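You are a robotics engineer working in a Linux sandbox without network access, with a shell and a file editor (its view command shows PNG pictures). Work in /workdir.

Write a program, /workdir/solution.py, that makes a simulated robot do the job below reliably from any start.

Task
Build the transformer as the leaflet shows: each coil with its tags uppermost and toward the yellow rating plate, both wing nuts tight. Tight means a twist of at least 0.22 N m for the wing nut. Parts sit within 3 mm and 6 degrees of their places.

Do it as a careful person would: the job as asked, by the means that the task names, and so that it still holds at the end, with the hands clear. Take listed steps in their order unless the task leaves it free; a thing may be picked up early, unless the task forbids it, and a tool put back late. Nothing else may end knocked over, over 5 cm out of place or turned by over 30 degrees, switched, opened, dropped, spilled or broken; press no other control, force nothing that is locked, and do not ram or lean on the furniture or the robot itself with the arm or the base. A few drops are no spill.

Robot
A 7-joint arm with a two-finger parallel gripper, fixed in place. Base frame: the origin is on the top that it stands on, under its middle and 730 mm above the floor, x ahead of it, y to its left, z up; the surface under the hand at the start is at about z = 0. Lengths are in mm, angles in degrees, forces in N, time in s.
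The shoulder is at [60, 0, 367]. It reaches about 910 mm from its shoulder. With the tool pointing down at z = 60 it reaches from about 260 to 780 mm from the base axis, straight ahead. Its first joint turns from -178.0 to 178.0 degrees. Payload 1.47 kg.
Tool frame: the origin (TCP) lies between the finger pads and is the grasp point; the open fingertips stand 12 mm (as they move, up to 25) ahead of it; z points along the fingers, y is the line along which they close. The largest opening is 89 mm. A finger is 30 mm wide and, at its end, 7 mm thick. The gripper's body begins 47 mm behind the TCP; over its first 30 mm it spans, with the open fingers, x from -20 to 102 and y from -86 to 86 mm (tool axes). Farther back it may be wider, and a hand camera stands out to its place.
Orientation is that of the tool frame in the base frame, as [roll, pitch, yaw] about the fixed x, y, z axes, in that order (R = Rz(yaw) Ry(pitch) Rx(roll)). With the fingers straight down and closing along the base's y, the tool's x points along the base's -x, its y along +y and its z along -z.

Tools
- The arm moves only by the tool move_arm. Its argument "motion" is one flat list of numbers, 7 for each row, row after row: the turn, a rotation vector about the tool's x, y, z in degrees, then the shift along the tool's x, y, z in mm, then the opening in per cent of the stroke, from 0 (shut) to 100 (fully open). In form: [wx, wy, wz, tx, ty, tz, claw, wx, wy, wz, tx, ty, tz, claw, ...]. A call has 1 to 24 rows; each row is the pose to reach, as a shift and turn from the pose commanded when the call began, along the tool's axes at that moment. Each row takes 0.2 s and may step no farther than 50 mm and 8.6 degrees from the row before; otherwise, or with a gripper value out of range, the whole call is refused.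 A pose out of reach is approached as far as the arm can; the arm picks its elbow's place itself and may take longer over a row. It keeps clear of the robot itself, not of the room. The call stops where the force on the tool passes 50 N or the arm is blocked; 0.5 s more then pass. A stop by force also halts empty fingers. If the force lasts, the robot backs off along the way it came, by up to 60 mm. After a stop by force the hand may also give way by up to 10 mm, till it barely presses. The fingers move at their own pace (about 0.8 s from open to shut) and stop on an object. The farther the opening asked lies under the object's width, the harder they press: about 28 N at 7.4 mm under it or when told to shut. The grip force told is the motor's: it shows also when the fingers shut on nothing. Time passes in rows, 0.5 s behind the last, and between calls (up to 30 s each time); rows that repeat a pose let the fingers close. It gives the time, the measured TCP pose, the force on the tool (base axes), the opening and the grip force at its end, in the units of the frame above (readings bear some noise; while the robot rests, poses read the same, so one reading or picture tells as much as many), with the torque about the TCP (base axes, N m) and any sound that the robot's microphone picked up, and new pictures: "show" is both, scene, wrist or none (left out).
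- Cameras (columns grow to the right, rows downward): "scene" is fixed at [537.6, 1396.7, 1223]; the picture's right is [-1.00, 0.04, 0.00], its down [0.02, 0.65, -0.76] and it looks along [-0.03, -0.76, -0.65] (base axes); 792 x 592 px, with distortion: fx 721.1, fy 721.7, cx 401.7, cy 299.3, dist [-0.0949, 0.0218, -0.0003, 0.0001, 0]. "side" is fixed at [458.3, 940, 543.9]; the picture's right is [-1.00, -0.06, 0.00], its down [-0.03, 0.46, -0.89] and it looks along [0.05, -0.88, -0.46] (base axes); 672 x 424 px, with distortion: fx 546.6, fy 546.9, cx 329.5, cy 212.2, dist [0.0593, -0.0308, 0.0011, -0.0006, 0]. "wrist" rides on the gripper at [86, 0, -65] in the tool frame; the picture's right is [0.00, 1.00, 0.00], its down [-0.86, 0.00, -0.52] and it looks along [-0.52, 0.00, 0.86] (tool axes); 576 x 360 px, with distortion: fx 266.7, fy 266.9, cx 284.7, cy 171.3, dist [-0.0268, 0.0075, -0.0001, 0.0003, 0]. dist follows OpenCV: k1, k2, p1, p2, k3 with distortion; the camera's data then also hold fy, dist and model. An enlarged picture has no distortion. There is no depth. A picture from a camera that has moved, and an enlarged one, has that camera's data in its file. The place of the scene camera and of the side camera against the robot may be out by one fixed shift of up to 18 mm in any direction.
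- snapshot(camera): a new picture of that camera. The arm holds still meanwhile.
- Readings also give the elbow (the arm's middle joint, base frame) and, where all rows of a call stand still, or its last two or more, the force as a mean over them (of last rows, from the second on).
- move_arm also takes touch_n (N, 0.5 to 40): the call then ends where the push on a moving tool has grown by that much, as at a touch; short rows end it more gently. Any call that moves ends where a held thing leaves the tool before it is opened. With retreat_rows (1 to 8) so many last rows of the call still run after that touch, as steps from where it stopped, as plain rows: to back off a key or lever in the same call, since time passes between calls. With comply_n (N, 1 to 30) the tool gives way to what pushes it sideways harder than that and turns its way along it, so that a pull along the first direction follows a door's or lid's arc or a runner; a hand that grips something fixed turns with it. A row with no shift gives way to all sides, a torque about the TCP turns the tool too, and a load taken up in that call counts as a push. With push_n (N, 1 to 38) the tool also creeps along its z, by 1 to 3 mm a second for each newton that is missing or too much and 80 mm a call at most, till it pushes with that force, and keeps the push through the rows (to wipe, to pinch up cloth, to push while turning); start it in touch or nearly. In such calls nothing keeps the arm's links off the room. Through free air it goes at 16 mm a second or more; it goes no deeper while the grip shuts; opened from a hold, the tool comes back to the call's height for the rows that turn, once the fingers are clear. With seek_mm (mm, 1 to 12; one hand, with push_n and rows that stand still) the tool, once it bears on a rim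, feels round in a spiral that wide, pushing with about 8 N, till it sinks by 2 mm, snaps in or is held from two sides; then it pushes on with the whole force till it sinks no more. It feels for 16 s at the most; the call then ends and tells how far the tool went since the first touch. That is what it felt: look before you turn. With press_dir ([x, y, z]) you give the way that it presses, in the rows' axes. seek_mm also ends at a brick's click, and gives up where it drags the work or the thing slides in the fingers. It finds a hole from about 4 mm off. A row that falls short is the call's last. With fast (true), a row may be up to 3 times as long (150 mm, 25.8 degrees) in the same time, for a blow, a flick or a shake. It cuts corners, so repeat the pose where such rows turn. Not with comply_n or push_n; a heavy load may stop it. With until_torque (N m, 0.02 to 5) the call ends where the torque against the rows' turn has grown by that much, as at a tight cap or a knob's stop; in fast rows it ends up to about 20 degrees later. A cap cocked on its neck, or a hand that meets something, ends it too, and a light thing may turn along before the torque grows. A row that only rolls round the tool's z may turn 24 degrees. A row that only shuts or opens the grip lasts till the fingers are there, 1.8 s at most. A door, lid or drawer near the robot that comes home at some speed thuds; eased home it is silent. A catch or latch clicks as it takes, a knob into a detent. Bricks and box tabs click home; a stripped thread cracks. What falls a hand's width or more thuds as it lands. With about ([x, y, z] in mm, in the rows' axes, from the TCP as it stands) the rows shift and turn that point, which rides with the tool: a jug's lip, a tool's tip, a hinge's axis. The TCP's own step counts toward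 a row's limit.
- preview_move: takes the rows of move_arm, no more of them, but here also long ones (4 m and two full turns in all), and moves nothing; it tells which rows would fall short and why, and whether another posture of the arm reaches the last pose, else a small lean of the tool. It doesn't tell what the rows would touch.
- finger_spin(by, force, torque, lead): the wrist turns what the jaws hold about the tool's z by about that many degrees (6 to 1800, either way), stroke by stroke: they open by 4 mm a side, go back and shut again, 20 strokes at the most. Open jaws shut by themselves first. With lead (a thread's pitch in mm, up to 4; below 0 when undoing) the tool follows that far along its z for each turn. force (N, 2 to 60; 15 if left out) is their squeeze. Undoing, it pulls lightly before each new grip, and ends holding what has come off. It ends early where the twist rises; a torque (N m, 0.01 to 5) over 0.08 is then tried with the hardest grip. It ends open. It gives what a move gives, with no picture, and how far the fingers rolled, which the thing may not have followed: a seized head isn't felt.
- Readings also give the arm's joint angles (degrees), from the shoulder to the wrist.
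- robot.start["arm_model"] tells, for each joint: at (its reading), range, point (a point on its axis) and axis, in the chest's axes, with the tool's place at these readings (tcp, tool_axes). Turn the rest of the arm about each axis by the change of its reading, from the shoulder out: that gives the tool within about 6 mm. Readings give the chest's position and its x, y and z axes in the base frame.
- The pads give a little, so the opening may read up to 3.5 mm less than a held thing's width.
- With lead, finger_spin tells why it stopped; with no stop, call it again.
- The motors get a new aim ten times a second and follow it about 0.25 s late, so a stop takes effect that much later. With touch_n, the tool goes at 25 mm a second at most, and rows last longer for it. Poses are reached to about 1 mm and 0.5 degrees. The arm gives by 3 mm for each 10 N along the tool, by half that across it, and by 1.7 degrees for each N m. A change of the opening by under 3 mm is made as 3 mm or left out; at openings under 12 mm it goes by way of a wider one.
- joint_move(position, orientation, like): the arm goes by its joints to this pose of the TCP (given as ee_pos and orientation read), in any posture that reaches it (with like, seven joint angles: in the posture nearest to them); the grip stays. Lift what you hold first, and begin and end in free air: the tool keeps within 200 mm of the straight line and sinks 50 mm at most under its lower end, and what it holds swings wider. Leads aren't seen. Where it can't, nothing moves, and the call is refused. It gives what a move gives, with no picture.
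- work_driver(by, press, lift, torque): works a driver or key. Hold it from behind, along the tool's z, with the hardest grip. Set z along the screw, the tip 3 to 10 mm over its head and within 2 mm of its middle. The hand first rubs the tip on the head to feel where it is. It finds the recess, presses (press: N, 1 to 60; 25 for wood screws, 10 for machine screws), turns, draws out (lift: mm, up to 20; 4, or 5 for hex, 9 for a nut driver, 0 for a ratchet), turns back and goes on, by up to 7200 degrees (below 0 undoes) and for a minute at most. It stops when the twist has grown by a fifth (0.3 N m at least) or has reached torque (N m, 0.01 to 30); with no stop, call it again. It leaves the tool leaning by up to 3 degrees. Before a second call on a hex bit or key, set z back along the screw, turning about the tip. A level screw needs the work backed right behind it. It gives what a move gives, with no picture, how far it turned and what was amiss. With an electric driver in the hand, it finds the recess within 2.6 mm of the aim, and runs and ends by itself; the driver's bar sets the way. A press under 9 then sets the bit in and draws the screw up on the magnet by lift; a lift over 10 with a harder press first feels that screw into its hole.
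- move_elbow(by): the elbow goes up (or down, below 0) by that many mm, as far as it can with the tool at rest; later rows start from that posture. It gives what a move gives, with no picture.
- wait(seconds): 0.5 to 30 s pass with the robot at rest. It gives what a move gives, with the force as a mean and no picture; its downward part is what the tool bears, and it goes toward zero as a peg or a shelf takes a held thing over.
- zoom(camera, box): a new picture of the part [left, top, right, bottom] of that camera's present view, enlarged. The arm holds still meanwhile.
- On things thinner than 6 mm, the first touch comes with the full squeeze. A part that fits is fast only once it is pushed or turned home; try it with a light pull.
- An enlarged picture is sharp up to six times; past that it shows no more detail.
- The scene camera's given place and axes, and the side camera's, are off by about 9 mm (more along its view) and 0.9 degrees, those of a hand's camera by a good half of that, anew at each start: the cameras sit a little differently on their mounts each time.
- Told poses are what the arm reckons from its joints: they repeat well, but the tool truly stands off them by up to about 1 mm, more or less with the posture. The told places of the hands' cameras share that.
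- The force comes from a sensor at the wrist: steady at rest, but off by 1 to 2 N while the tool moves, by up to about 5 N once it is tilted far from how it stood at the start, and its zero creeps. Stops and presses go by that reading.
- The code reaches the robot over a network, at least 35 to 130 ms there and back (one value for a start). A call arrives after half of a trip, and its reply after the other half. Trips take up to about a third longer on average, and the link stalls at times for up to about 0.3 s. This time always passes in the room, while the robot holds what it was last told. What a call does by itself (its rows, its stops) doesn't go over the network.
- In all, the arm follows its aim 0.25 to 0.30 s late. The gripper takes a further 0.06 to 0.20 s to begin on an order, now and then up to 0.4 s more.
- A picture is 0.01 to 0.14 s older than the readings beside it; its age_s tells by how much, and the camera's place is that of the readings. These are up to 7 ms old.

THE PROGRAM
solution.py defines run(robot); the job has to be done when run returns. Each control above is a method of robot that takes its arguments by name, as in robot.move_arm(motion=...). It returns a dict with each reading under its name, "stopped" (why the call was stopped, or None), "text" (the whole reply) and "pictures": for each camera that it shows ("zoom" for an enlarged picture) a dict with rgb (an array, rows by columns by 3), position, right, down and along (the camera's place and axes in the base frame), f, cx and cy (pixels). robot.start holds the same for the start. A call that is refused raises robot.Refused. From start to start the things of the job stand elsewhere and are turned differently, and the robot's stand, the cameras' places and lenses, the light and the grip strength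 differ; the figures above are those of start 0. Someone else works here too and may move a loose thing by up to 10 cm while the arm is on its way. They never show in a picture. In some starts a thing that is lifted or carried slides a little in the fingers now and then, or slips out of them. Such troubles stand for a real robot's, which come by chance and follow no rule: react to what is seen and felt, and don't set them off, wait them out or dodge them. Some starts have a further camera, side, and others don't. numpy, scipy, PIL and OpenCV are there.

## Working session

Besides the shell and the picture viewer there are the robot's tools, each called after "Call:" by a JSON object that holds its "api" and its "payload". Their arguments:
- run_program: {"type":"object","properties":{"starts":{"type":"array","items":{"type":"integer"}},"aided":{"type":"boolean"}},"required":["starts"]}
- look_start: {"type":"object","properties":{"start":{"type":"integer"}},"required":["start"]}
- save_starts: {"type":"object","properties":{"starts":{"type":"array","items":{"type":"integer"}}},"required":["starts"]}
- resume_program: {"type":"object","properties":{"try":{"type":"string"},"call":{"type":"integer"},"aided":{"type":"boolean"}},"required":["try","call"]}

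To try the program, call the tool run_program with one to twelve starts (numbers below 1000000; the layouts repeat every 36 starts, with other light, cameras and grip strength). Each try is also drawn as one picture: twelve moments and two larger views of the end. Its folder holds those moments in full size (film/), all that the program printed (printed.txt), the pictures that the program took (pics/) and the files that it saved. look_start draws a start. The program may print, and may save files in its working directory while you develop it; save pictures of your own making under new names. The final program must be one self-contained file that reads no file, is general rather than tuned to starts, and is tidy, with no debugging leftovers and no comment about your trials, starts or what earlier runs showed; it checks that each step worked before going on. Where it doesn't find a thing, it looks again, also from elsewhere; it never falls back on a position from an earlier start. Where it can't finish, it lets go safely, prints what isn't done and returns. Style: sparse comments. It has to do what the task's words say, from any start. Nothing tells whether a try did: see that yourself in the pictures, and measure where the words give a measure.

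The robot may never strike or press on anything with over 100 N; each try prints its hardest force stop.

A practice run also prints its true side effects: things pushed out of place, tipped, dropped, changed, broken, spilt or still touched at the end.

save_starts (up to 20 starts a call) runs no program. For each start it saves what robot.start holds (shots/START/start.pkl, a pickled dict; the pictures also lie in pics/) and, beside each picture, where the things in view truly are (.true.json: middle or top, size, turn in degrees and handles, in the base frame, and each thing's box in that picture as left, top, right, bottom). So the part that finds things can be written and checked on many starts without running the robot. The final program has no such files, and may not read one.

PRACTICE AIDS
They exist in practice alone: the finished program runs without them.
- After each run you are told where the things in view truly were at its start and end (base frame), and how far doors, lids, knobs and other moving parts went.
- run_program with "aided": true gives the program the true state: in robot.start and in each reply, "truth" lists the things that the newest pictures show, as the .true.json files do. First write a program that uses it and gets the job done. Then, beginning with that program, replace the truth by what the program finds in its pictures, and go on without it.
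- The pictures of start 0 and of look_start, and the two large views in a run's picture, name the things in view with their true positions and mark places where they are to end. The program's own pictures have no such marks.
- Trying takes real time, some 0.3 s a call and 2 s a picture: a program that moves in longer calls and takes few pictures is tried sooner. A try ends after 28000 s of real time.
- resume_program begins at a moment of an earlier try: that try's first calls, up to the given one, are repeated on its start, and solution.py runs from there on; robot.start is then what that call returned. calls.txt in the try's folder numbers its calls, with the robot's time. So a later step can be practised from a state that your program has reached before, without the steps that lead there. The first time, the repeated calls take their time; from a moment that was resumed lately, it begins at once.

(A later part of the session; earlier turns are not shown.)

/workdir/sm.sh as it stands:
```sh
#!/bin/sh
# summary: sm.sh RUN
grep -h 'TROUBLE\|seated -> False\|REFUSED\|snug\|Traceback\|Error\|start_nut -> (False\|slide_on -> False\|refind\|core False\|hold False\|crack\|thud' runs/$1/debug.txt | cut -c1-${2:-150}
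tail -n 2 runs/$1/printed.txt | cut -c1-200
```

```bash
cd /workdir && cat src/i_job.py
```

```text
# ---------------------------------------------------------------- the job

TIGHT = 0.32
WINGS_FREE = 49
BY_THE_WINGS = shift(z=11 + fingertip(3.4)) @ turn(0, 180)


def roll_rows(degrees, step, lead=0):
    """Rows that turn about the tool's axis and follow a thread with this lead."""
    n = int(np.ceil(abs(degrees) / step))
    return np.outer(np.arange(1, n + 1) / n, (0, 0, degrees, 0, 0, lead * degrees / 360))


class Job:
    def __init__(self, robot):
        self.arm = Arm(robot)
        self.bench = Bench(self.arm)
        self.kind = self.pinch = None
        self.last_place = self.arm.tool[:3, 3]

    @property
    def held(self):
        return self.arm.load.pose

    def holding(self):
        if self.arm.lost():
            self.arm.load, self.last_place = None, self.arm.tool[:3, 3]
        return self.arm.load is not None

    def check_grip(self):
        if not self.holding():
            raise Trouble('the part slipped out')

    def lowest(self):
        """The height of the lowest point of the fingers and of what they hold."""
        bodies = [(finger_shape(round(self.arm.width)), self.arm.tool), *self.arm.carried()]
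        return min(apply(T, shape.vertices)[:, 2].min() for shape, T in bodies)

    def on_core(self, point):
        return (np.abs(apply(inverse(self.bench.core), point)[:2]) < (75, 40)).all()

    def rise(self, height=LIFT):
        """Goes straight up, which may take several tries from a cramped posture."""
        arm, goal = self.arm, shift(z=height) @ self.arm.tool
        for step in (12, 4, 4, 4, 4, 4):
            if arm.tool[2, 3] > goal[2, 3] - 4 or not arm.glide(goal, step) and arm.stopped:
                break

    def lower(self, goal, touch=6, step=5):
        """Goes down to a pose unless something is in the way; gives how far it fell short."""
        self.arm.glide(goal, step, touch_n=touch)
        return self.arm.tool[2, 3] - goal[2, 3]

    def enter(self, grip):
        """Brings the fingers down about a thing; tells whether nothing was in their way."""
        if grip.slant and not self.arm.glide(grip.raised(STEEP), 5, touch_n=6):
            return False
        return self.lower(grip.tool) < 3

    def leave(self, grip):
        here = replace(grip, tool=self.arm.tool)
        for height in (STEEP, LIFT) if grip.slant else (LIFT,):
            self.arm.glide(here.raised(height), 12)

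    def choose(self, seat):
        """The next thing to handle for a seat, and how to plan that; it may be one in the way."""
        bench = self.bench
        bench.search(seat.kind)
        wanted = [thing for thing in bench.things if thing.kind is seat.kind]
        if not wanted:
            raise GiveUp(f'no {seat.kind.name} was found')
        beside = [thing for thing in bench.things if thing not in wanted
                  and any(norm(thing.middle - other.middle) < 110 for other in wanted)]
        ways = ((wanted, functools.partial(best_move, seat=seat)), (beside, best_grip))
        for slack, (things, plan) in itertools.product((0, 1), ways):
            grips = {thing: grip for thing in things if (grip := plan(bench, thing, slack))}
            if grips:
                thing = min(grips, key=lambda thing: grips[thing].cost + min(
                    norm(thing.middle - other.middle) for other in wanted))
                return thing, grips[thing], plan
        bench.things = [thing for thing in bench.things if thing not in wanted]
        self.last_place = wanted[0].middle
        raise Trouble(f'no way to take the {seat.kind.name}')

    def approach(self, thing, grip, plan):
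        """Comes over a thing and looks again, till thing and grip agree."""
        arm, bench = self.arm, self.bench
        for _ in range(4):
            self.last_place = thing.middle
            opening = grip.opening or 40
            if arm.opening > opening + 2:
                arm.jaws(opening)
            if not bench.go(grip.raised(LIFT), [grip.tool]):
                bench.things.remove(thing)
                bench.failed.append(grip.tool)
                raise Trouble('no way to the part')
            if arm.opening < opening - 2:
                arm.jaws(opening)
            seen = bench.inspect(thing)
            if seen is not None:
                bench.review(0, seen.middle, 130)
            if seen not in bench.things or seen.kind is not thing.kind:
                raise Trouble('the part is not where it was')
            moved, thing = seen.middle - thing.middle, seen
            if grip.push is not None and norm(moved) < 4:
                grip = replace(grip, tool=shift(*moved[:2]) @ grip.tool)
            else:
                grip = plan(bench, thing, 0) or plan(bench, thing, 2)
            if grip is None:
                raise Trouble('no room for the fingers')
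            distance, turned = gap(arm.tool, grip.raised(LIFT))
            if distance < 15 and turned < 18 and nearest(grip.tool, arm.joints) is not None:
                if abs(grip.opening - arm.opening) > 2:
                    arm.jaws(grip.opening)
                arm.glide(grip.raised(LIFT))
                return thing, grip
        raise Trouble('the part looks different each time')

    def push(self, thing, grip):
        arm = self.arm
        self.bench.failed.append(grip.tool)
        if self.enter(grip):
            start = arm.tool
            arm.glide(shift(*grip.push) @ start, 4, touch_n=8)
            way = (arm.tool - start)[:3, 3]
            thing.pose, thing.pictures = shift(*way - 5 * unit(way)) @ thing.pose, []
            arm.glide(shift(*-4 * unit(way)) @ arm.tool)
        self.leave(grip)
        arm.jaws(40)
        self.last_place = thing.middle
        self.bench.trace(thing)

    def take(self, thing, grip):
        arm, bench, kind = self.arm, self.bench, thing.kind
        if not self.enter(grip):
            self.leave(grip)
            bench.failed.append(grip.tool)
            bench.review(6, thing.middle, 130)
            raise Trouble('something is in the way of the fingers')
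        views, others = [*thing.pictures[-1:], bench.zoom(*thing.body)], bench.bodies(thing)
        seen, thing.pictures = assess(kind, thing.pose, views, others, bench.hover), []
        off = apply(seen.pose, grip.pinch.centre) - apply(thing.pose, grip.pinch.centre)
        if norm(off) > 4 or judge(*seen.body, views[-1], others)[1] < 0.4:
            self.leave(grip)
            raise Trouble('the part has moved')
        for _ in range(3):
            miss = (grip.tool[:3, 3] + off - arm.tool[:3, 3]) * (1, 1, 0)
            if abs(miss @ arm.tool[:3, 0]) < (0.4 if grip.pinch is WINGS else 2) and norm(miss) < 2 - grip.grazing:
                break
            arm.glide(shift(*0.7 * miss) @ arm.tool)
        if grip.grazing:
            rest = arm.force
            self.lower(shift(z=-5.5) @ arm.tool, 4, 0.8)
            arm.rows([self.give(rest) - np.r_[0, 0, 0, Z]] * 2)
        held = grip.pinch.held(arm.tool, squared(seen))
        arm.jaws(0)
        if not -4.5 < arm.width - grip.pinch.width < 5 or arm.width < 2:
            arm.jaws(grip.opening)
            self.leave(grip)
            bench.failed.append(grip.tool)
            bench.trace(thing)
            raise Trouble('the fingers did not close on the part')
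        bench.things.remove(thing)
        self.kind, self.pinch, arm.load = kind, grip.pinch, Load(kind.shape, held, grip.pinch.width)
        self.leave(grip)
        if self.on_core(thing.middle):
            self.rise(OVER_CORE - self.lowest())
        self.measure_hold()

    def measure_hold(self):
        """Finds how the part lies between the fingers now."""
        arm, shape = self.arm, self.kind.shape
        self.check_grip()
        picture, centre = self.bench.zoom(shape, arm.tool @ self.held), apply(self.held, self.pinch.centre)
        if self.pinch is WINGS:
            T, share = in_hand(PINCHED_NUT, self.held, centre, 0.6, picture)
            share += 0.15
        else:
            T, share = in_hand(shape, self.held, centre, 4 if self.pinch.flat else 8, picture)
        if share > 0.45:
            arm.load.pose = T
        return share > 0.45

    def carry(self, tool, also):
        """Takes the held part to a pose; tells whether there was a way."""
        if self.bench.go(tool, [also]):
            return True
        self.arm.jaws(0)
        self.check_grip()
        self.bench.failed.append(tool)
        return False

    def let_go(self):
        self.arm.jaws(self.pinch.width + 7)
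        self.arm.load, self.last_place = None, self.arm.tool[:3, 3]

    def set_down(self):
        """Stands the held thing on the open bench."""
        arm, bench, kind = self.arm, self.bench, self.kind
        for _ in range(5):
            held, place = self.held, free_place(bench, kind, self.held, self.pinch.width)
            if place is None:
                break
            if not self.carry(shift(z=LIFT) @ place @ inverse(held), place @ inverse(held)):
                continue
            self.measure_hold()
            distance, turned = gap(held, self.held)
            if distance > 2.5 or turned > 5:
                continue
            goal = place @ inverse(self.held)
            if self.lower(shift(z=7) @ goal) < 3:
                self.lower(shift(z=-2) @ goal, 2.5, 0.7)
            T = arm.tool @ self.held
            self.let_go()
            self.rise()
            self.last_place = T[:3, 3]
            bench.things.append(Thing(kind, T))
            bench.trace(bench.things[-1])
            return
        raise Trouble('no place to put the part down')

    def aim(self, seat, part, height):
        """The tool's pose with the held part at this height over its place."""
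        return self.bench.core @ shift(z=height - seat.z) @ part @ inverse(self.held)

    def put_on(self, seat):
        """Threads the held part on the core; tells whether its hold allows that."""
        arm, bench = self.arm, self.bench
        seen = True
        for attempt in range(7):
            if not seen or attempt == 3:
                bench.refind_core()
            self.check_grip()
            way = placement(bench, bench.space(), seat, self.held, self.pinch.width)
            if way is None:
                return False
            held, (_, part, slide) = self.held, way
            over, home = self.aim(seat, part, OVER_CORE), self.aim(seat, part, seat.z + slide)
            if max(gap(arm.tool, over)) > 20 and not self.carry(over, home):
                continue
            if not self.measure_hold():
                raise Trouble('the part is not seen between the fingers')
            seen, over = bench.follow_core(), self.aim(seat, part, OVER_CORE)
            if seen and max(gap(held, self.held)) < 2 and max(gap(arm.tool, over)) < 20:
                arm.glide(over)
                if self.thread(seat, part, slide) or not self.holding():
                    return True
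                self.rise(over[2, 3] - arm.tool[2, 3])
        return False

    def thread(self, seat, part, slide):
        """Comes down to the rim, measures again and goes on; tells whether the part went on."""
        if seat.rim < STUD_TOP and self.lower(self.aim(seat, part, seat.rim + 4)) > 3:
            return False
        self.measure_hold()
        self.bench.follow_core()
        self.settle(self.aim(seat, part, seat.rim + 3))
        return self.start_nut() if seat.kind is NUT else self.slide_on(seat, slide)

    def settle(self, goal):
        """Comes to a pose as closely as the joints allow."""
        arm = self.arm
        for share in (1, 0.6, 0.6):
            miss = goal[:3, 3] - arm.tool[:3, 3]
            if norm(miss[:2]) > 0.5 or norm(miss) > 2 or gap(arm.tool, goal)[1] > 0.7:
                arm.glide(shift(*(share - 1) * miss) @ goal)

    def feel_down(self, height, rest, step):
        """Brings the tool down to a height, and yields to the side that a chamfer pushes it to."""
        arm = self.arm
        for _ in range(9):
            if self.lower(shift(z=height - arm.tool[2, 3]) @ arm.tool, 6, step) < 1.5:
                return True
            before = arm.tool[2, 3]
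            arm.glide(shift(z=-2) @ arm.tool, 0.7)
            push = arm.force - rest
            if before - arm.tool[2, 3] < 1.2:
                if norm(push[:2]) < 0.12 * push[2]:
                    break
                arm.glide(shift(*0.6 * unit(push * (1, 1, 0)) + 1.5 * Z) @ arm.tool)
        return False

    def slide_on(self, seat, slide):
        """Brings the held part down the leg or the studs; tells whether it went."""
        arm = self.arm
        rest = arm.force
        below = arm.tool[2, 3] - apply(arm.tool @ self.held, seat.kind.shape.vertices)[:, 2].min()
        if not self.feel_down(below + seat.rim - 6, rest, 1):
            return False
        down = self.feel_down(below + seat.z + slide + 1, rest, 4)
        jammed = (arm.force - rest)[2] > 2
        return down or arm.tool[2, 3] - below < seat.z + (3.5 if jammed else seat.slack)

    def start_nut(self):
        """Sets the nut on the stud and turns it; tells whether it then holds against a light pull."""
        arm = self.arm
        rest = arm.force
        self.lower(shift(z=-7) @ arm.tool, 3, 0.5)
        arm.rows([STILL] * 3, push_n=5)
        arm.rows(roll_rows(min(140 - arm.joints[6], 270), 15), push_n=5, until_torque=0.2)
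        for pull in (3.3, 1.4, 1.4, 1.4):
            arm.rows(np.outer((0.3, 0.6, 1, 1, 1), (0, 0, 0, 0, 0, -pull)))
            if (arm.force - rest)[2] < -2.5:
                arm.rows([self.give(rest)] * 3)
                return True
        return False

    def give(self, rest):
        """The row that gives way to the force on the tool."""
        return np.r_[0, 0, 0, self.arm.tool[:3, :3].T @ (self.arm.force - rest) * (0.08, 0.12, 0.28)]

    def grips_wings(self):
        return 2 < self.arm.width < 8

    def snug(self, slack):
        """Turns the nut on in small steps; tells whether its twist has got to TIGHT."""
        arm = self.arm
        for step in range(20):
            arm.rows(roll_rows(3.5, 2, 1))
            twist = arm.moment[2] - slack
            if twist > TIGHT:
                return True
            if step > 3 and twist < 0.05 or arm.joints[6] > 165:
                break
        return False

    def run_down(self, aside=STILL):
        """Turns the nut by half turns till it is tight; tells whether it got so."""
        arm = self.arm
        for _ in range(18):
            back = roll_rows(-180, 22.5) if arm.joints[6] > 20 else []
            arm.jaws(WINGS_FREE, np.array([STILL, *back]) + aside)
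            rest, slack = arm.force, arm.moment[2]
            stopped = arm.jaws(0, roll_rows(min(95 - arm.joints[6], 180), 15, 1), until_torque=0.1)
            if not self.grips_wings():
                break
            if stopped and self.snug(slack):
                return True
            aside = self.give(rest)
        return False

    def wrist_turn(self, tool):
        """How far the last joint would be from where it has most room to tighten."""
        posture = self.bench.space().posture(tool, self.arm.joints)
        return np.inf if posture is None else abs(posture[6] + 20)

    def retighten(self, nut):
        """Takes a nut on its stud by the wings; tells whether it is tight or could be made so."""
        arm, bench = self.arm, self.bench
        grips = sorted((nut @ turn(2, yaw) @ inverse(BY_THE_WINGS) for yaw in (0, 180)),
                       key=lambda grip: self.wrist_turn(bench.core @ grip))
        for grip in grips:
            if bench.go(shift(z=25) @ bench.core @ grip, [bench.core @ grip]):
                break
        else:
            bench.look_at(bench.core[:3, 3])
            return False
        arm.jaws(WINGS_FREE)
        if not bench.follow_core():
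            bench.refind_core()
            return False
        tight = False
        arm.glide(shift(z=25) @ bench.core @ grip)
        if self.lower(bench.core @ grip) < 3:
            self.settle(bench.core @ grip)
            slack = arm.moment[2]
            arm.jaws(0)
            tight = self.grips_wings() and (self.snug(slack) or self.run_down())
            arm.jaws(WINGS_FREE)
        self.rise(OVER_CORE + 20 - self.lowest())
        return tight

    def advance(self, seat):
        """Handles one thing for a seat; tells whether that has filled the seat."""
        thing, grip = self.approach(*self.choose(seat))
        if grip.push is not None:
            self.push(thing, grip)
            return False
        self.take(thing, grip)
        if thing.kind is not seat.kind or not self.put_on(seat):
            self.set_down()
            return False
        if seat.kind is NUT and self.holding():
            aside, self.arm.load = np.r_[0, 0, 0, (self.held - BY_THE_WINGS)[:3, 3]], None
            self.run_down(aside)
        self.let_go()
        self.rise(OVER_CORE + 20 - self.lowest())
        if not self.bench.seated(seat):
            raise Trouble('the part is not seen on its seat')
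        return True

    def recover(self, seat):
        """Frees the hand and looks for what was lost; tells whether that fell on its seat."""
        if self.holding():
            self.set_down()
            return False
        if self.on_core(self.last_place):
            self.rise(OVER_CORE + 20 - self.lowest())
        self.arm.jaws(FULL_WIDTH)
        if self.on_core(self.last_place) and self.bench.examine(seat):
            return True
        self.bench.look_about(self.last_place)
        return False

    def install(self, seat):
        troubled = False
        for _ in range(18):
            try:
                if troubled and self.recover(seat) or self.advance(seat):
                    return
                troubled = False
            except Trouble:
                troubled = True
        raise GiveUp(f'the {seat.kind.name} would not go on')

    def secure(self, seat):
        """Makes sure of a nut's twist, now that both bear on the strap."""
        bench = self.bench
        for _ in range(3):
            del bench.built[seat]
            if not bench.examine(seat):
                self.install(seat)
            if self.retighten(bench.built[seat]):
                return
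        raise GiveUp('a wing nut is not tight')

    def withdraw(self):
        """Puts down what is held, and takes the open hand away."""
        arm = self.arm
        if self.holding():
            try:
                self.set_down()
            except Trouble:
                self.lower(shift(z=-self.lowest()) @ arm.tool, 4)
                self.let_go()
        self.rise(OVER_CORE + 80 - self.lowest())
        arm.jaws(FULL_WIDTH)


def run(robot):
    job = Job(robot)
    try:
        job.arm.unwind()
        job.bench.explore()
        for seat in SEATS:
            job.install(seat)
        for seat in SEATS[-2:]:
            job.secure(seat)
    except (GiveUp, Trouble, robot.Refused) as reason:
        left = [seat.kind.name for seat in SEATS if seat not in job.bench.built]
        print(f'Not finished: {reason}.', f'Not put on: {", ".join(left)}.' if left else '')
    job.withdraw()
```

```bash
cd /workdir && for s in 70 74 80 87 89 92 98 100; do echo "== $s"; ./sm.sh 029_start$s 170; done; cat dev_tail.py | head -120
```

```text
== 70
[428 660s] snug -> True slack 0.01 J7 114.6 [0.01, -0.03, 0.13, 0.1, 0.11, 0.12, 0.17, 0.22, 0.29, 0.32, 0.27, 0.34]
[512 833s] snug -> True slack 0.0 J7 106.0 [0.0, -0.05, 0.09, 0.11, 0.17, 0.16, 0.2, 0.2, 0.2, 0.29, 0.3, 0.36]
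[515 836s] seated -> False [ 0.2 -1.3  0.7] [-5.3 -0.9 17.5] m26 s0.52 p165
[515 836s] advance TROUBLE the part is not seen on its seat
[528 856s] snug -> True slack 0.01 J7 -63.2 [0.01, 0.01, 0.01, 0.01, 0.01, 0.01, 0.01, -0.02, 0.37]
[539 869s] snug -> True slack 0.01 J7 -64.2 [0.37, 0.02, 0.01, 0.0, 0.0, 0.01, 0.02, 0.01, 0.17, 0.38]
TROUBLE advance the part is not seen on its seat
t=875 real=1447 cpu=145 calls=543
== 74
[19 32s] REFUSED joint_move it found no way there; nothing moved [-53.4 -54.3   4.5 153.9 -62.1 -59.   47. ] [[-18.0, -48.6, -2.8, 145.7, -9.5, -65.3, -8.7]]
[231 354s] take TROUBLE the part has moved
[235 359s] approach TROUBLE the part is not where it was
[411 655s] snug -> True slack -0.01 J7 78.9 [0.02, -0.02, 0.01, -0.01, -0.06, 0.17, 0.13, 0.16, 0.21, 0.19, 0.28, 0.37]
[515 873s] snug -> True slack -0.01 J7 61.4 [0.02, -0.01, -0.11, 0.09, 0.11, 0.12, 0.18, 0.17, 0.18, 0.26, 0.28, 0.36]
[519 875s] seated -> False [ 0.2 -0.1 -1.1] [ 2.  -0.6 79.2] m2 s0.30 p173
[533 896s] snug -> True slack -0.01 J7 -81.0 [-0.01, -0.02, -0.01, -0.01, -0.01, -0.01, 0.09, 0.28, 0.4]
[547 912s] snug -> True slack -0.01 J7 -96.8 [-0.03, -0.01, -0.01, -0.01, -0.02, -0.01, -0.01, -0.01, -0.11, 0.33]
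TROUBLE approach the part is not where it was
t=919 real=1561 cpu=152 calls=551
== 80
[334 460s] approach TROUBLE the part is not where it was
[420 642s] snug -> True slack 0.0 J7 86.1 [0.0, -0.04, 0.08, 0.1, 0.09, 0.18, 0.17, 0.21, 0.21, 0.24, 0.29, 0.34]
[458 707s] put_on TROUBLE the part slipped out
[495 762s] take TROUBLE the part slipped out
[573 933s] snug -> False slack 0.0 J7 -18.5 [0.02, 0.0, 0.01, 0.01, -0.01, 0.0, 0.01, 0.04, 0.02, 0.04, 0.03, 0.03]
[587 957s] snug -> True slack 0.0 J7 89.0 [0.0, -0.03, 0.09, 0.14, 0.19, 0.15, 0.17, 0.25, 0.31, 0.25, 0.29, 0.43]
[602 978s] snug -> True slack 0.0 J7 -82.9 [0.0, 0.01, 0.0, 0.01, 0.01, 0.0, -0.11, 0.32, 0.3, 0.4]
[605 980s] seated -> False [0. 0. 0.] [-0. -0.  0.] m0 s0.00 p197
[618 999s] snug -> True slack 0.01 J7 -76.0 [0.01, 0.0, 0.01, 0.01, 0.01, 0.01, 0.01, 0.0, 0.38]
TROUBLE take the part slipped out
t=1005 real=1792 cpu=165 calls=622
== 87
[189 269s] seated -> False [-1.9  0.8  4.2] [-0.1 -2.9 -0.5] m90 s0.70 p91
[189 269s] advance TROUBLE the part is not seen on its seat
[191 271s] seated -> False [-0.7  0.7  3. ] [ 3.3 -2.5  0.3] m64 s0.62 p92
[409 614s] snug -> True slack 0.01 J7 90.4 [0.01, -0.03, 0.13, 0.1, 0.13, 0.16, 0.17, 0.22, 0.22, 0.32, 0.3, 0.39]
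[492 788s] snug -> True slack 0.01 J7 76.7 [-0.01, 0.01, -0.09, 0.11, 0.09, 0.16, 0.12, 0.2, 0.23, 0.25, 0.28, 0.42]
[509 811s] snug -> True slack 0.01 J7 -77.0 [0.01, 0.0, 0.01, 0.0, 0.01, 0.01, -0.09, 0.27, 0.24, 0.32, 0.38]
[512 814s] seated -> False [0. 0. 0.] [-0. -0. -0.] m0 s0.00 p172
[525 833s] snug -> True slack 0.02 J7 -89.7 [0.0, 0.01, 0.01, 0.01, 0.01, 0.0, 0.02, -0.01, 0.42]
TROUBLE advance the part is not seen on its seat
t=839 real=1447 cpu=139 calls=529
== 89
[176 252s] REFUSED joint_move it found no way there; nothing moved [  39.1    6.4  -45.7  162.7 -160.1  -13.6   63. ] [[56.7, 7.0, -59.5, 146.3, -167.6, -30.6, 75.4]]
[183 265s] REFUSED joint_move it found no way there; nothing moved [  39.1    6.4  -45.7  162.7 -160.1  -13.6   63. ] [[8.1, -0.7, -11.8, 155.2, -106.9, 9.1, 65.3]]
[184 266s] REFUSED joint_move it found no way there; nothing moved [  39.1    6.4  -45.7  162.7 -160.1  -13.6   63. ] [[8.1, -0.8, -11.7, 155.3, -106.5, 9.2, 65.1]]
[187 273s] REFUSED joint_move it found no way there; nothing moved [  39.1    6.4  -45.7  162.7 -160.1  -13.6   63. ] [[28.2, -7.0, -32.0, 162.9, -112.6, 2.7, 42.6]]
[195 286s] REFUSED joint_move it found no way there; nothing moved [-36.7   6.5  47.7 162.8 159.  -13.6 120. ] [[-47.2, 6.3, 53.5, 146.0, 169.3, -30.6, 104.1]]
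[202 299s] REFUSED joint_move it found no way there; nothing moved [-36.7   6.5  47.7 162.8 159.  -13.6 120. ] [[-6.5, -0.6, 14.3, 155.2, 105.9, 9.2, 117.4]]
[203 300s] REFUSED joint_move it found no way there; nothing moved [-36.7   6.5  47.7 162.8 159.  -13.6 120. ] [[-6.5, -0.6, 14.4, 155.2, 106.2, 9.0, 117.1]]
[206 307s] REFUSED joint_move it found no way there; nothing moved [-36.7   6.5  47.7 162.8 159.  -13.6 120. ] [[-24.4, -6.6, 32.6, 162.6, 115.1, 1.9, 136.5]]
[207 308s] approach TROUBLE no way to the part
[459 700s] snug -> True slack 0.0 J7 83.0 [0.0, -0.07, 0.09, 0.11, 0.13, 0.19, 0.2, 0.22, 0.2, 0.28, 0.3, 0.37]
[585 928s] snug -> True slack 0.0 J7 97.9 [0.0, -0.06, 0.12, 0.1, 0.14, 0.14, 0.14, 0.25, 0.24, 0.23, 0.28, 0.36]
[589 930s] seated -> False [-0.1  0.7 -0.4] [ 1.4  0.  59.6] m6 s0.37 p180
[599 946s] snug -> True slack 0.0 J7 -92.5 [-0.01, -0.01, -0.01, 0.0, 0.0, -0.05, 0.33]
[602 949s] seated -> False [-0.6 -0.5  1.7] [-0.8  0.3 28.9] m8 s0.44 p184
[615 967s] snug -> True slack 0.01 J7 -66.3 [-0.01, 0.0, 0.0, 0.01, 0.01, 0.01, 0.01, -0.03, 0.42]
TROUBLE approach no way to the part
t=973 real=1631 cpu=169 calls=619
== 92
[416 646s] snug -> True slack 0.02 J7 90.3 [0.04, 0.02, -0.04, 0.08, 0.08, 0.11, 0.19, 0.2, 0.21, 0.19, 0.27, 0.36]
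[534 882s] snug -> True slack 0.01 J7 73.5 [0.0, 0.01, -0.03, 0.1, 0.15, 0.16, 0.2, 0.18, 0.22, 0.27, 0.27, 0.37]
[538 884s] seated -> False [-0.1 -0.5  1.1] [ 1.5  0.  30.8] m7 s0.41 p170
[550 903s] snug -> True slack 0.02 J7 -77.4 [0.02, 0.01, 0.02, 0.02, 0.01, 0.02, 0.02, -0.01, 0.35]
[563 918s] snug -> True slack 0.02 J7 -80.8 [0.02, 0.02, 0.01, 0.01, 0.01, 0.02, -0.09, 0.29, 0.28, 0.35]
explored t=80 pics=41 things=12 boards=2 leaflet=True
t=925 real=1594 cpu=141 calls=567
== 98
[198 296s] take TROUBLE something is in the way of the fingers
[413 662s] snug -> True slack 0.01 J7 81.3 [-0.05, 0.1, 0.11, 0.14, 0.14, 0.19, 0.25, 0.23, 0.27, 0.32, 0.32, 0.36]
[497 841s] snug -> True slack 0.01 J7 67.9 [0.01, -0.09, 0.08, 0.14, 0.17, 0.18, 0.21, 0.27, 0.32, 0.28, 0.31, 0.44]
[501 844s] seated -> False [-0.1 -0.5  0.6] [ 0.7 -0.5 78.1] m2 s0.20 p166
[514 864s] snug -> True slack 0.02 J7 -78.0 [0.01, 0.02, 0.01, 0.0, 0.01, 0.01, 0.02, -0.09, 0.37]
[525 877s] snug -> True slack 0.02 J7 -87.0 [0.37, 0.02, 0.0, 0.0, 0.0, 0.01, 0.01, 0.02, 0.33, 0.49]
TROUBLE take something is in the way of the fingers
t=883 real=1515 cpu=148 calls=529
== 100
[252 338s] seated -> False [1.5 0.4 3.6] [ 0.3 -1.   0.2] m88 s0.71 p109
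[252 338s] advance TROUBLE the part is not seen on its seat
[442 648s] snug -> True slack -0.01 J7 34.7 [-0.08, 0.02, 0.04, 0.04, 0.08, 0.1, 0.16, 0.25, 0.27, 0.27, 0.28, 0.32]
[529 824s] snug -> True slack -0.02 J7 69.9 [-0.02, 0.02, -0.02, -0.09, 0.07, 0.08, 0.11, 0.17, 0.13, 0.15, 0.2, 0.32]
[545 842s] snug -> True slack -0.01 J7 59.4 [-0.01, -0.01, -0.01, -0.01, -0.01, -0.01, -0.01, 0.0, 0.27, 0.31, 0.33]
[556 858s] snug -> True slack -0.01 J7 -96.5 [0.33, -0.02, -0.02, -0.02, -0.02, -0.02, -0.02, -0.01, -0.09, 0.32]
TROUBLE advance the part is not seen on its seat
t=864 real=1525 cpu=151 calls=560


# ======================= development logging
import pickle, time, traceback
np.set_printoptions(precision=1, suppress=True, linewidth=170)
DEV = dict(calls=[], events=[], truth={}, pics=[])
_file = open('debug.txt', 'w')
def say(*a):
    print(f"[{len(DEV['calls'])} {DEV.get('t',0):.0f}s]", *a, file=_file, flush=True)
T0 = [0]
class _Robot:
    def __init__(s, r): s.r = r; s.start = r.start; s.Refused = r.Refused
    def __getattr__(s, name):
        f = getattr(s.r, name)
        def call(**k):
            try: rep = f(**k)
            except s.Refused as e:
                say('REFUSED', name, str(e)[:200], np.array(k.get('like', ())), [c[2]['joint angles'] for c in DEV['calls'] if 'joint angles' in c[2]][-1:]); raise
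            if rep.get('time_s', 0) > T0[0] + 2200: raise SystemError('dev time limit')
            DEV['t'] = rep.get('time_s', DEV.get('t', 0))
            DEV['calls'].append((name, k, {a: b for a, b in rep.items() if a != 'pictures'}))
            if rep.get('stopped') or 'sound' in rep or 'heard' in rep.get('text', ''): say('  stop:', name, str(rep.get('stopped'))[:70], rep.get('sound', ''), np.array(rep.get('force', ())))
            return rep
        return call
LAST = [None]
_pinit = Picture.__init__
def _init(self, data, arm):
    _pinit(self, data, arm); self.index = len(DEV['pics']); LAST[0] = self
    DEV['pics'].append(dict(call=len(DEV['calls']), tool=arm.tool, width=arm.width, joints=arm.joints, mount=arm.mount, load=arm.load is not None, f=data['f'], cx=data['cx'], cy=data['cy'],
                            png=cv2.imencode('.png', data['rgb'])[1]))
Picture.__init__ = _init
def show(t):
    if t is None: return 'None'
    up = t.pose[2, :3]
    return f"{t.kind.name} {t.middle} tilt {angle(t.pose[:3,2],Z):.0f} yaw {heading(t.pose[:3,0]):.0f} m{t.merit:.0f} s{t.share:.2f} p{[p.index for p in t.pictures]}"
def pack(t): return None if t is None else dict(kind=t.kind.name, pose=t.pose, merit=t.merit, share=t.share, pics=[p.index for p in t.pictures])
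_add = Bench.add
def add(self, thing):
    r = _add(self, thing); say('add' if r else 'rej', show(thing)); DEV['events'].append(('add' if r else 'rej', pack(thing), len(DEV['pics']) - 1)); return r
Bench.add = add
def traced(cls, name, before=None, after=None):
    f = getattr(cls, name)
    def g(self, *a, **k):
        if before: say(name, before(self, *a, **k))
        try: r = f(self, *a, **k)
        except Trouble as e:
            if not hasattr(e, 'told'): say(name, 'TROUBLE', e); e.told = 1; DEV['events'].append(('state', state(getattr(self, 'bench', self)), len(DEV['calls']))); print('TROUBLE', name, e)
            raise
        if after: say(name, '->', after(self, r, *a, **k))
        return r
    setattr(cls, name, g)
def state(b): return dict(core=b.core, room=b.room, leaflet=b.leaflet, boards=dict(b.boards), things=[pack(t) for t in b.things], built=[(k.kind.name, s) for k, s in b.built.items()], mount=b.arm.mount, joints=b.arm.joints)
def _explored(b, r):
    DEV['explored'] = state(b)
    print(f"explored t={DEV['t']:.0f} pics={len(DEV['pics'])} things={len(b.things)} boards={len(b.boards)} leaflet={b.leaflet is not None}")
    return '\n   '.join(['', *map(show, b.things)])
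traced(Bench, 'spot_core', after=lambda b, r: show(r))
traced(Bench, 'find_core', after=lambda b, r: (b.core[:3, 3], heading(b.core[:3, 0]), (inverse(CAMERA) @ b.arm.mount)[:3, 3]))
traced(Bench, 'fixture', after=lambda b, r, s, P, p: (p.index, None if r is None else ((inverse(b.room) @ r)[:3, 3], heading((inverse(b.room) @ r)[:3, 0]), judge(s, r, p, [o for o in b.bodies() if o[0] is not s]))))
traced(Bench, 'look_at', after=lambda b, r, *a: (r, a))
traced(Bench, 'review', before=lambda b, *a, **k: len(DEV['pics']))
traced(Bench, 'explore', after=_explored)
def G(g): return None if g is None else f"cost {g.cost:.0f} {'push' if g.pinch is None else 'XYZ'[g.pinch.axis.argmax()]} lean {lean(g.tool):.0f} tcp {g.tool[:3,3]} open {g.opening} slant {g.slant} {'graze' if g.grazing else ''} {'' if g.push is None else g.push}"
def H(j): return None if j.arm.load is None else f"held {j.held[:3,3]} rot {rotvec(j.held[:3,:3] @ np.round(j.held[:3,:3]).T) if abs(np.linalg.det(np.round(j.held[:3,:3]))-1)<.1 else j.held[2,:3]} w {j.arm.width}"
def _st(j, *a): DEV['events'].append(('state', state(j.bench), len(DEV['calls']))); return ''
traced(Job, 'install', before=lambda j, s: f"======== {s.kind.name} {s.x} {s.z}" + _st(j))
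traced(Job, 'choose', after=lambda j, r, *s: f"{show(r[0])} {G(r[1])}")
traced(Job, 'approach', after=lambda j, r, *a: G(r[1]))
traced(Job, 'take', after=lambda j, r, *a: H(j))
_mh = Job.measure_hold
def mh(j):
    before = j.held if j.arm.load is not None else None
    r = _mh(j); p = LAST[0]
    DEV['events'].append(('held', dict(kind=j.kind.name, before=before, after=j.held), p.index))
    say('hold', r, H(j), 'moved', np.array(gap(before, j.held)), f's{judge(j.kind.shape, j.arm.tool @ j.held, p)[1]:.2f} p{p.index}'); return r
Job.measure_hold = mh
_fc = Bench.follow_core
def fc(b, *guess):
    before = b.core; r = _fc(b, *guess); p = LAST[0]; DEV['events'].append(('core', b.core, p.index))
    say('core', r, b.core[:3, 3], f"{heading(b.core[:3,0]):.1f} d {b.core[:3,3]-before[:3,3]} s{judge(CORE.shape, b.core, p, b.bodies(CORE.shape))[1]:.2f} p{p.index}"); return r
Bench.follow_core = fc
traced(Job, 'lower', after=lambda j, r, *a: f"short {r:.1f} z {j.arm.tool[2,3]:.1f} F {j.arm.force}")
traced(Job, 'slide_on', before=lambda j, s, slide: f"slide {slide} lean {lean(j.arm.tool):.0f} off {(inverse(j.bench.core) @ j.arm.tool @ j.held)[:3,3] - (s.x,0,0)}", after=lambda j, r, *a: r)
traced(Job, 'start_nut', before=lambda j: f"off {(inverse(j.bench.core) @ j.arm.tool @ j.held)[:3,3]} J7 {j.arm.joints[6]}", after=lambda j, r: (r, j.arm.tool[:3, 3], j.arm.force))
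traced(Job, 'feel_down', after=lambda j, r, h, rest, s: f'{r} z {j.arm.tool[2,3]-h:.1f} F {j.arm.force-rest}')
traced(Job, 'give', before=lambda j, rest: f"z {j.arm.tool[:3,3]} F {j.arm.force - rest} M {j.arm.moment[2]} J7 {j.arm.joints[6]} w {j.arm.width}")
traced(Job, 'snug', after=lambda j, r, slack: f"{r} slack {slack} J7 {j.arm.joints[6]} {[c[2]['moment'][2] for c in DEV['calls'][-12:] if 'moment' in c[2]]}")
traced(Job, 'run_down', after=lambda j, r, *a: (r, j.arm.tool[:3, 3]))
traced(Job, 'retighten', after=lambda j, r, *a: r)
traced(Job, 'push', after=lambda j, r, t, g: g.push)
traced(Bench, 'refind_core')
traced(Job, 'put_on', after=lambda j, r, s: r)
traced(Job, 'set_down', after=lambda j, r: j.last_place)
traced(Bench, 'seated', after=lambda j, r, s: f"{r} {j.seen[0][:3,3]} {rotvec(j.seen[0][:3,:3])} m{j.seen[1][0]:.0f} s{j.seen[1][1]:.2f} p{LAST[0].index}")
traced(Bench, 'look_about', before=lambda b, near: ([k.name for k in b.missing()], near))
def TR(j): return [(t['tilt'], t['centre']) for t in [c for c in DEV['calls'] if c[0] != 'zoom'][-1][2].get('truth', []) if 'nut' in t['name'] and norm(np.array(t['centre']) - j.arm.tool[:3, 3]) < 70]
traced(Job, 'advance')
traced(Job, 'recover')
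#MORE
_run = run
def run(robot):
    t0 = time.time(); T0[0] = robot.start['time_s']
    try: _run(_Robot(robot))
    except Exception:
        say(traceback.format_exc()); print(traceback.format_exc()[-200:])
    finally:
        print(f"t={DEV.get('t',0):.0f} real={time.time()-t0:.0f} cpu={time.process_time():.0f} calls={len(DEV['calls'])}")
        pickle.dump(DEV, open('dev.pkl', 'wb'))
```

```bash
cd /workdir && cat src/*.py | awk 'length > 110 {print NR": "length": "$0}'
```

```text
554: 111:         twins = np.maximum(1 - norm(apart) * grain / shape.step, 0) * (across < 2) * (normals @ normals.T) ** 4
588: 115:         red, green, blue = np.log(cv2.GaussianBlur(self.rgb.astype(np.float32), (0, 0), 3) + 15).transpose(2, 0, 1)
1018: 113:     return Kind(name, 2, 120, coil_shape(height, band), bobbin_shape(height, band), rests, twins, paint, painted)
1104: 111:     return best_of(assess(thing.kind, thing.pose @ twin, pictures, others, hover) for twin in thing.kind.twins)
1378: 114:             if side not in self.boards and angle(wide.camera[:3, 2], apply(self.room, 270 * side * X) - eye) < 20:
1393: 112:             if not (abs(u) < 620 and -350 < v < 330 and plain(spot) and wide.uncovered(spot, self.bodies(), 9)):
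1398: 116:             seen = identify(alike(self.missing()), spot * (1, 1, 0) + 5 * Z, 22, picture, self.bodies(), self.hover)
1432: 113:         self.add(best_of(identify([seat.kind], apply(self.core, (seat.x, 0, z)), 15, picture, others, self.hover)
1456: 119:         for (patience, off, distance), (point, aside) in itertools.product(((4, 0, 400), (20, 20, 320)), self.views()):
1559: 114: SEATS = [*(Seat(kind, x, z) for kind, z in ((COLLAR, 36), (YELLOW, 42), (COLLAR, 72), (GREEN, 78)) for x in LEGS),
1590: 116:     return nudged(thing.pose, thing.middle, np.r_[np.radians(rotvec(swing(thing.pose[:3, :3] @ axis, Z))), 0, 0, 0])
1600: 113:                 {lowest, max(lowest, BOARD_TOP)}, (-90, 90), range(-44, 45, 11), (0, -5, 5, -9, 9, -11.5, 11.5)):
1607: 115:                 cost = pinch.cost + (REGRIP + abs(tilt) if tilt else 0) + 4 * max(5 - margin, 0) + 0.3 * abs(slide)
1639: 117:     return not (space.blocks(hand_shape(round(width + 7)), tools) or space.blocks(finger_shape(round(width)), tools))
1694: 122:     decks += [shift(z=BOARD_TOP) @ board @ grid(range(size - 130, 131 - size, 20), range(size - 110, 111 - size, 20), [0])
1697: 116:     places.sort(key=lambda T: max(abs(norm((T[:3, 3] - SHOULDER)[:2]) - 450), 50) + 0.3 * gap(T, bench.arm.tool)[0])
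1770: 120:     taller = around.frames[:, 2, 3] + around.halves[:, 2] > apply(thing.pose, thing.kind.shape.vertices)[:, 2].min() + 4
1783: 115:     leans = [(0, 0), (20, 0), (35, 0), *itertools.product((0, 20), (22, -22, 34, -34)), (50, 0), (0, 60), (0, -60)]
1972: 115:             if abs(miss @ arm.tool[:3, 0]) < (0.4 if grip.pinch is WINGS else 2) and norm(miss) < 2 - grip.grazing:
```

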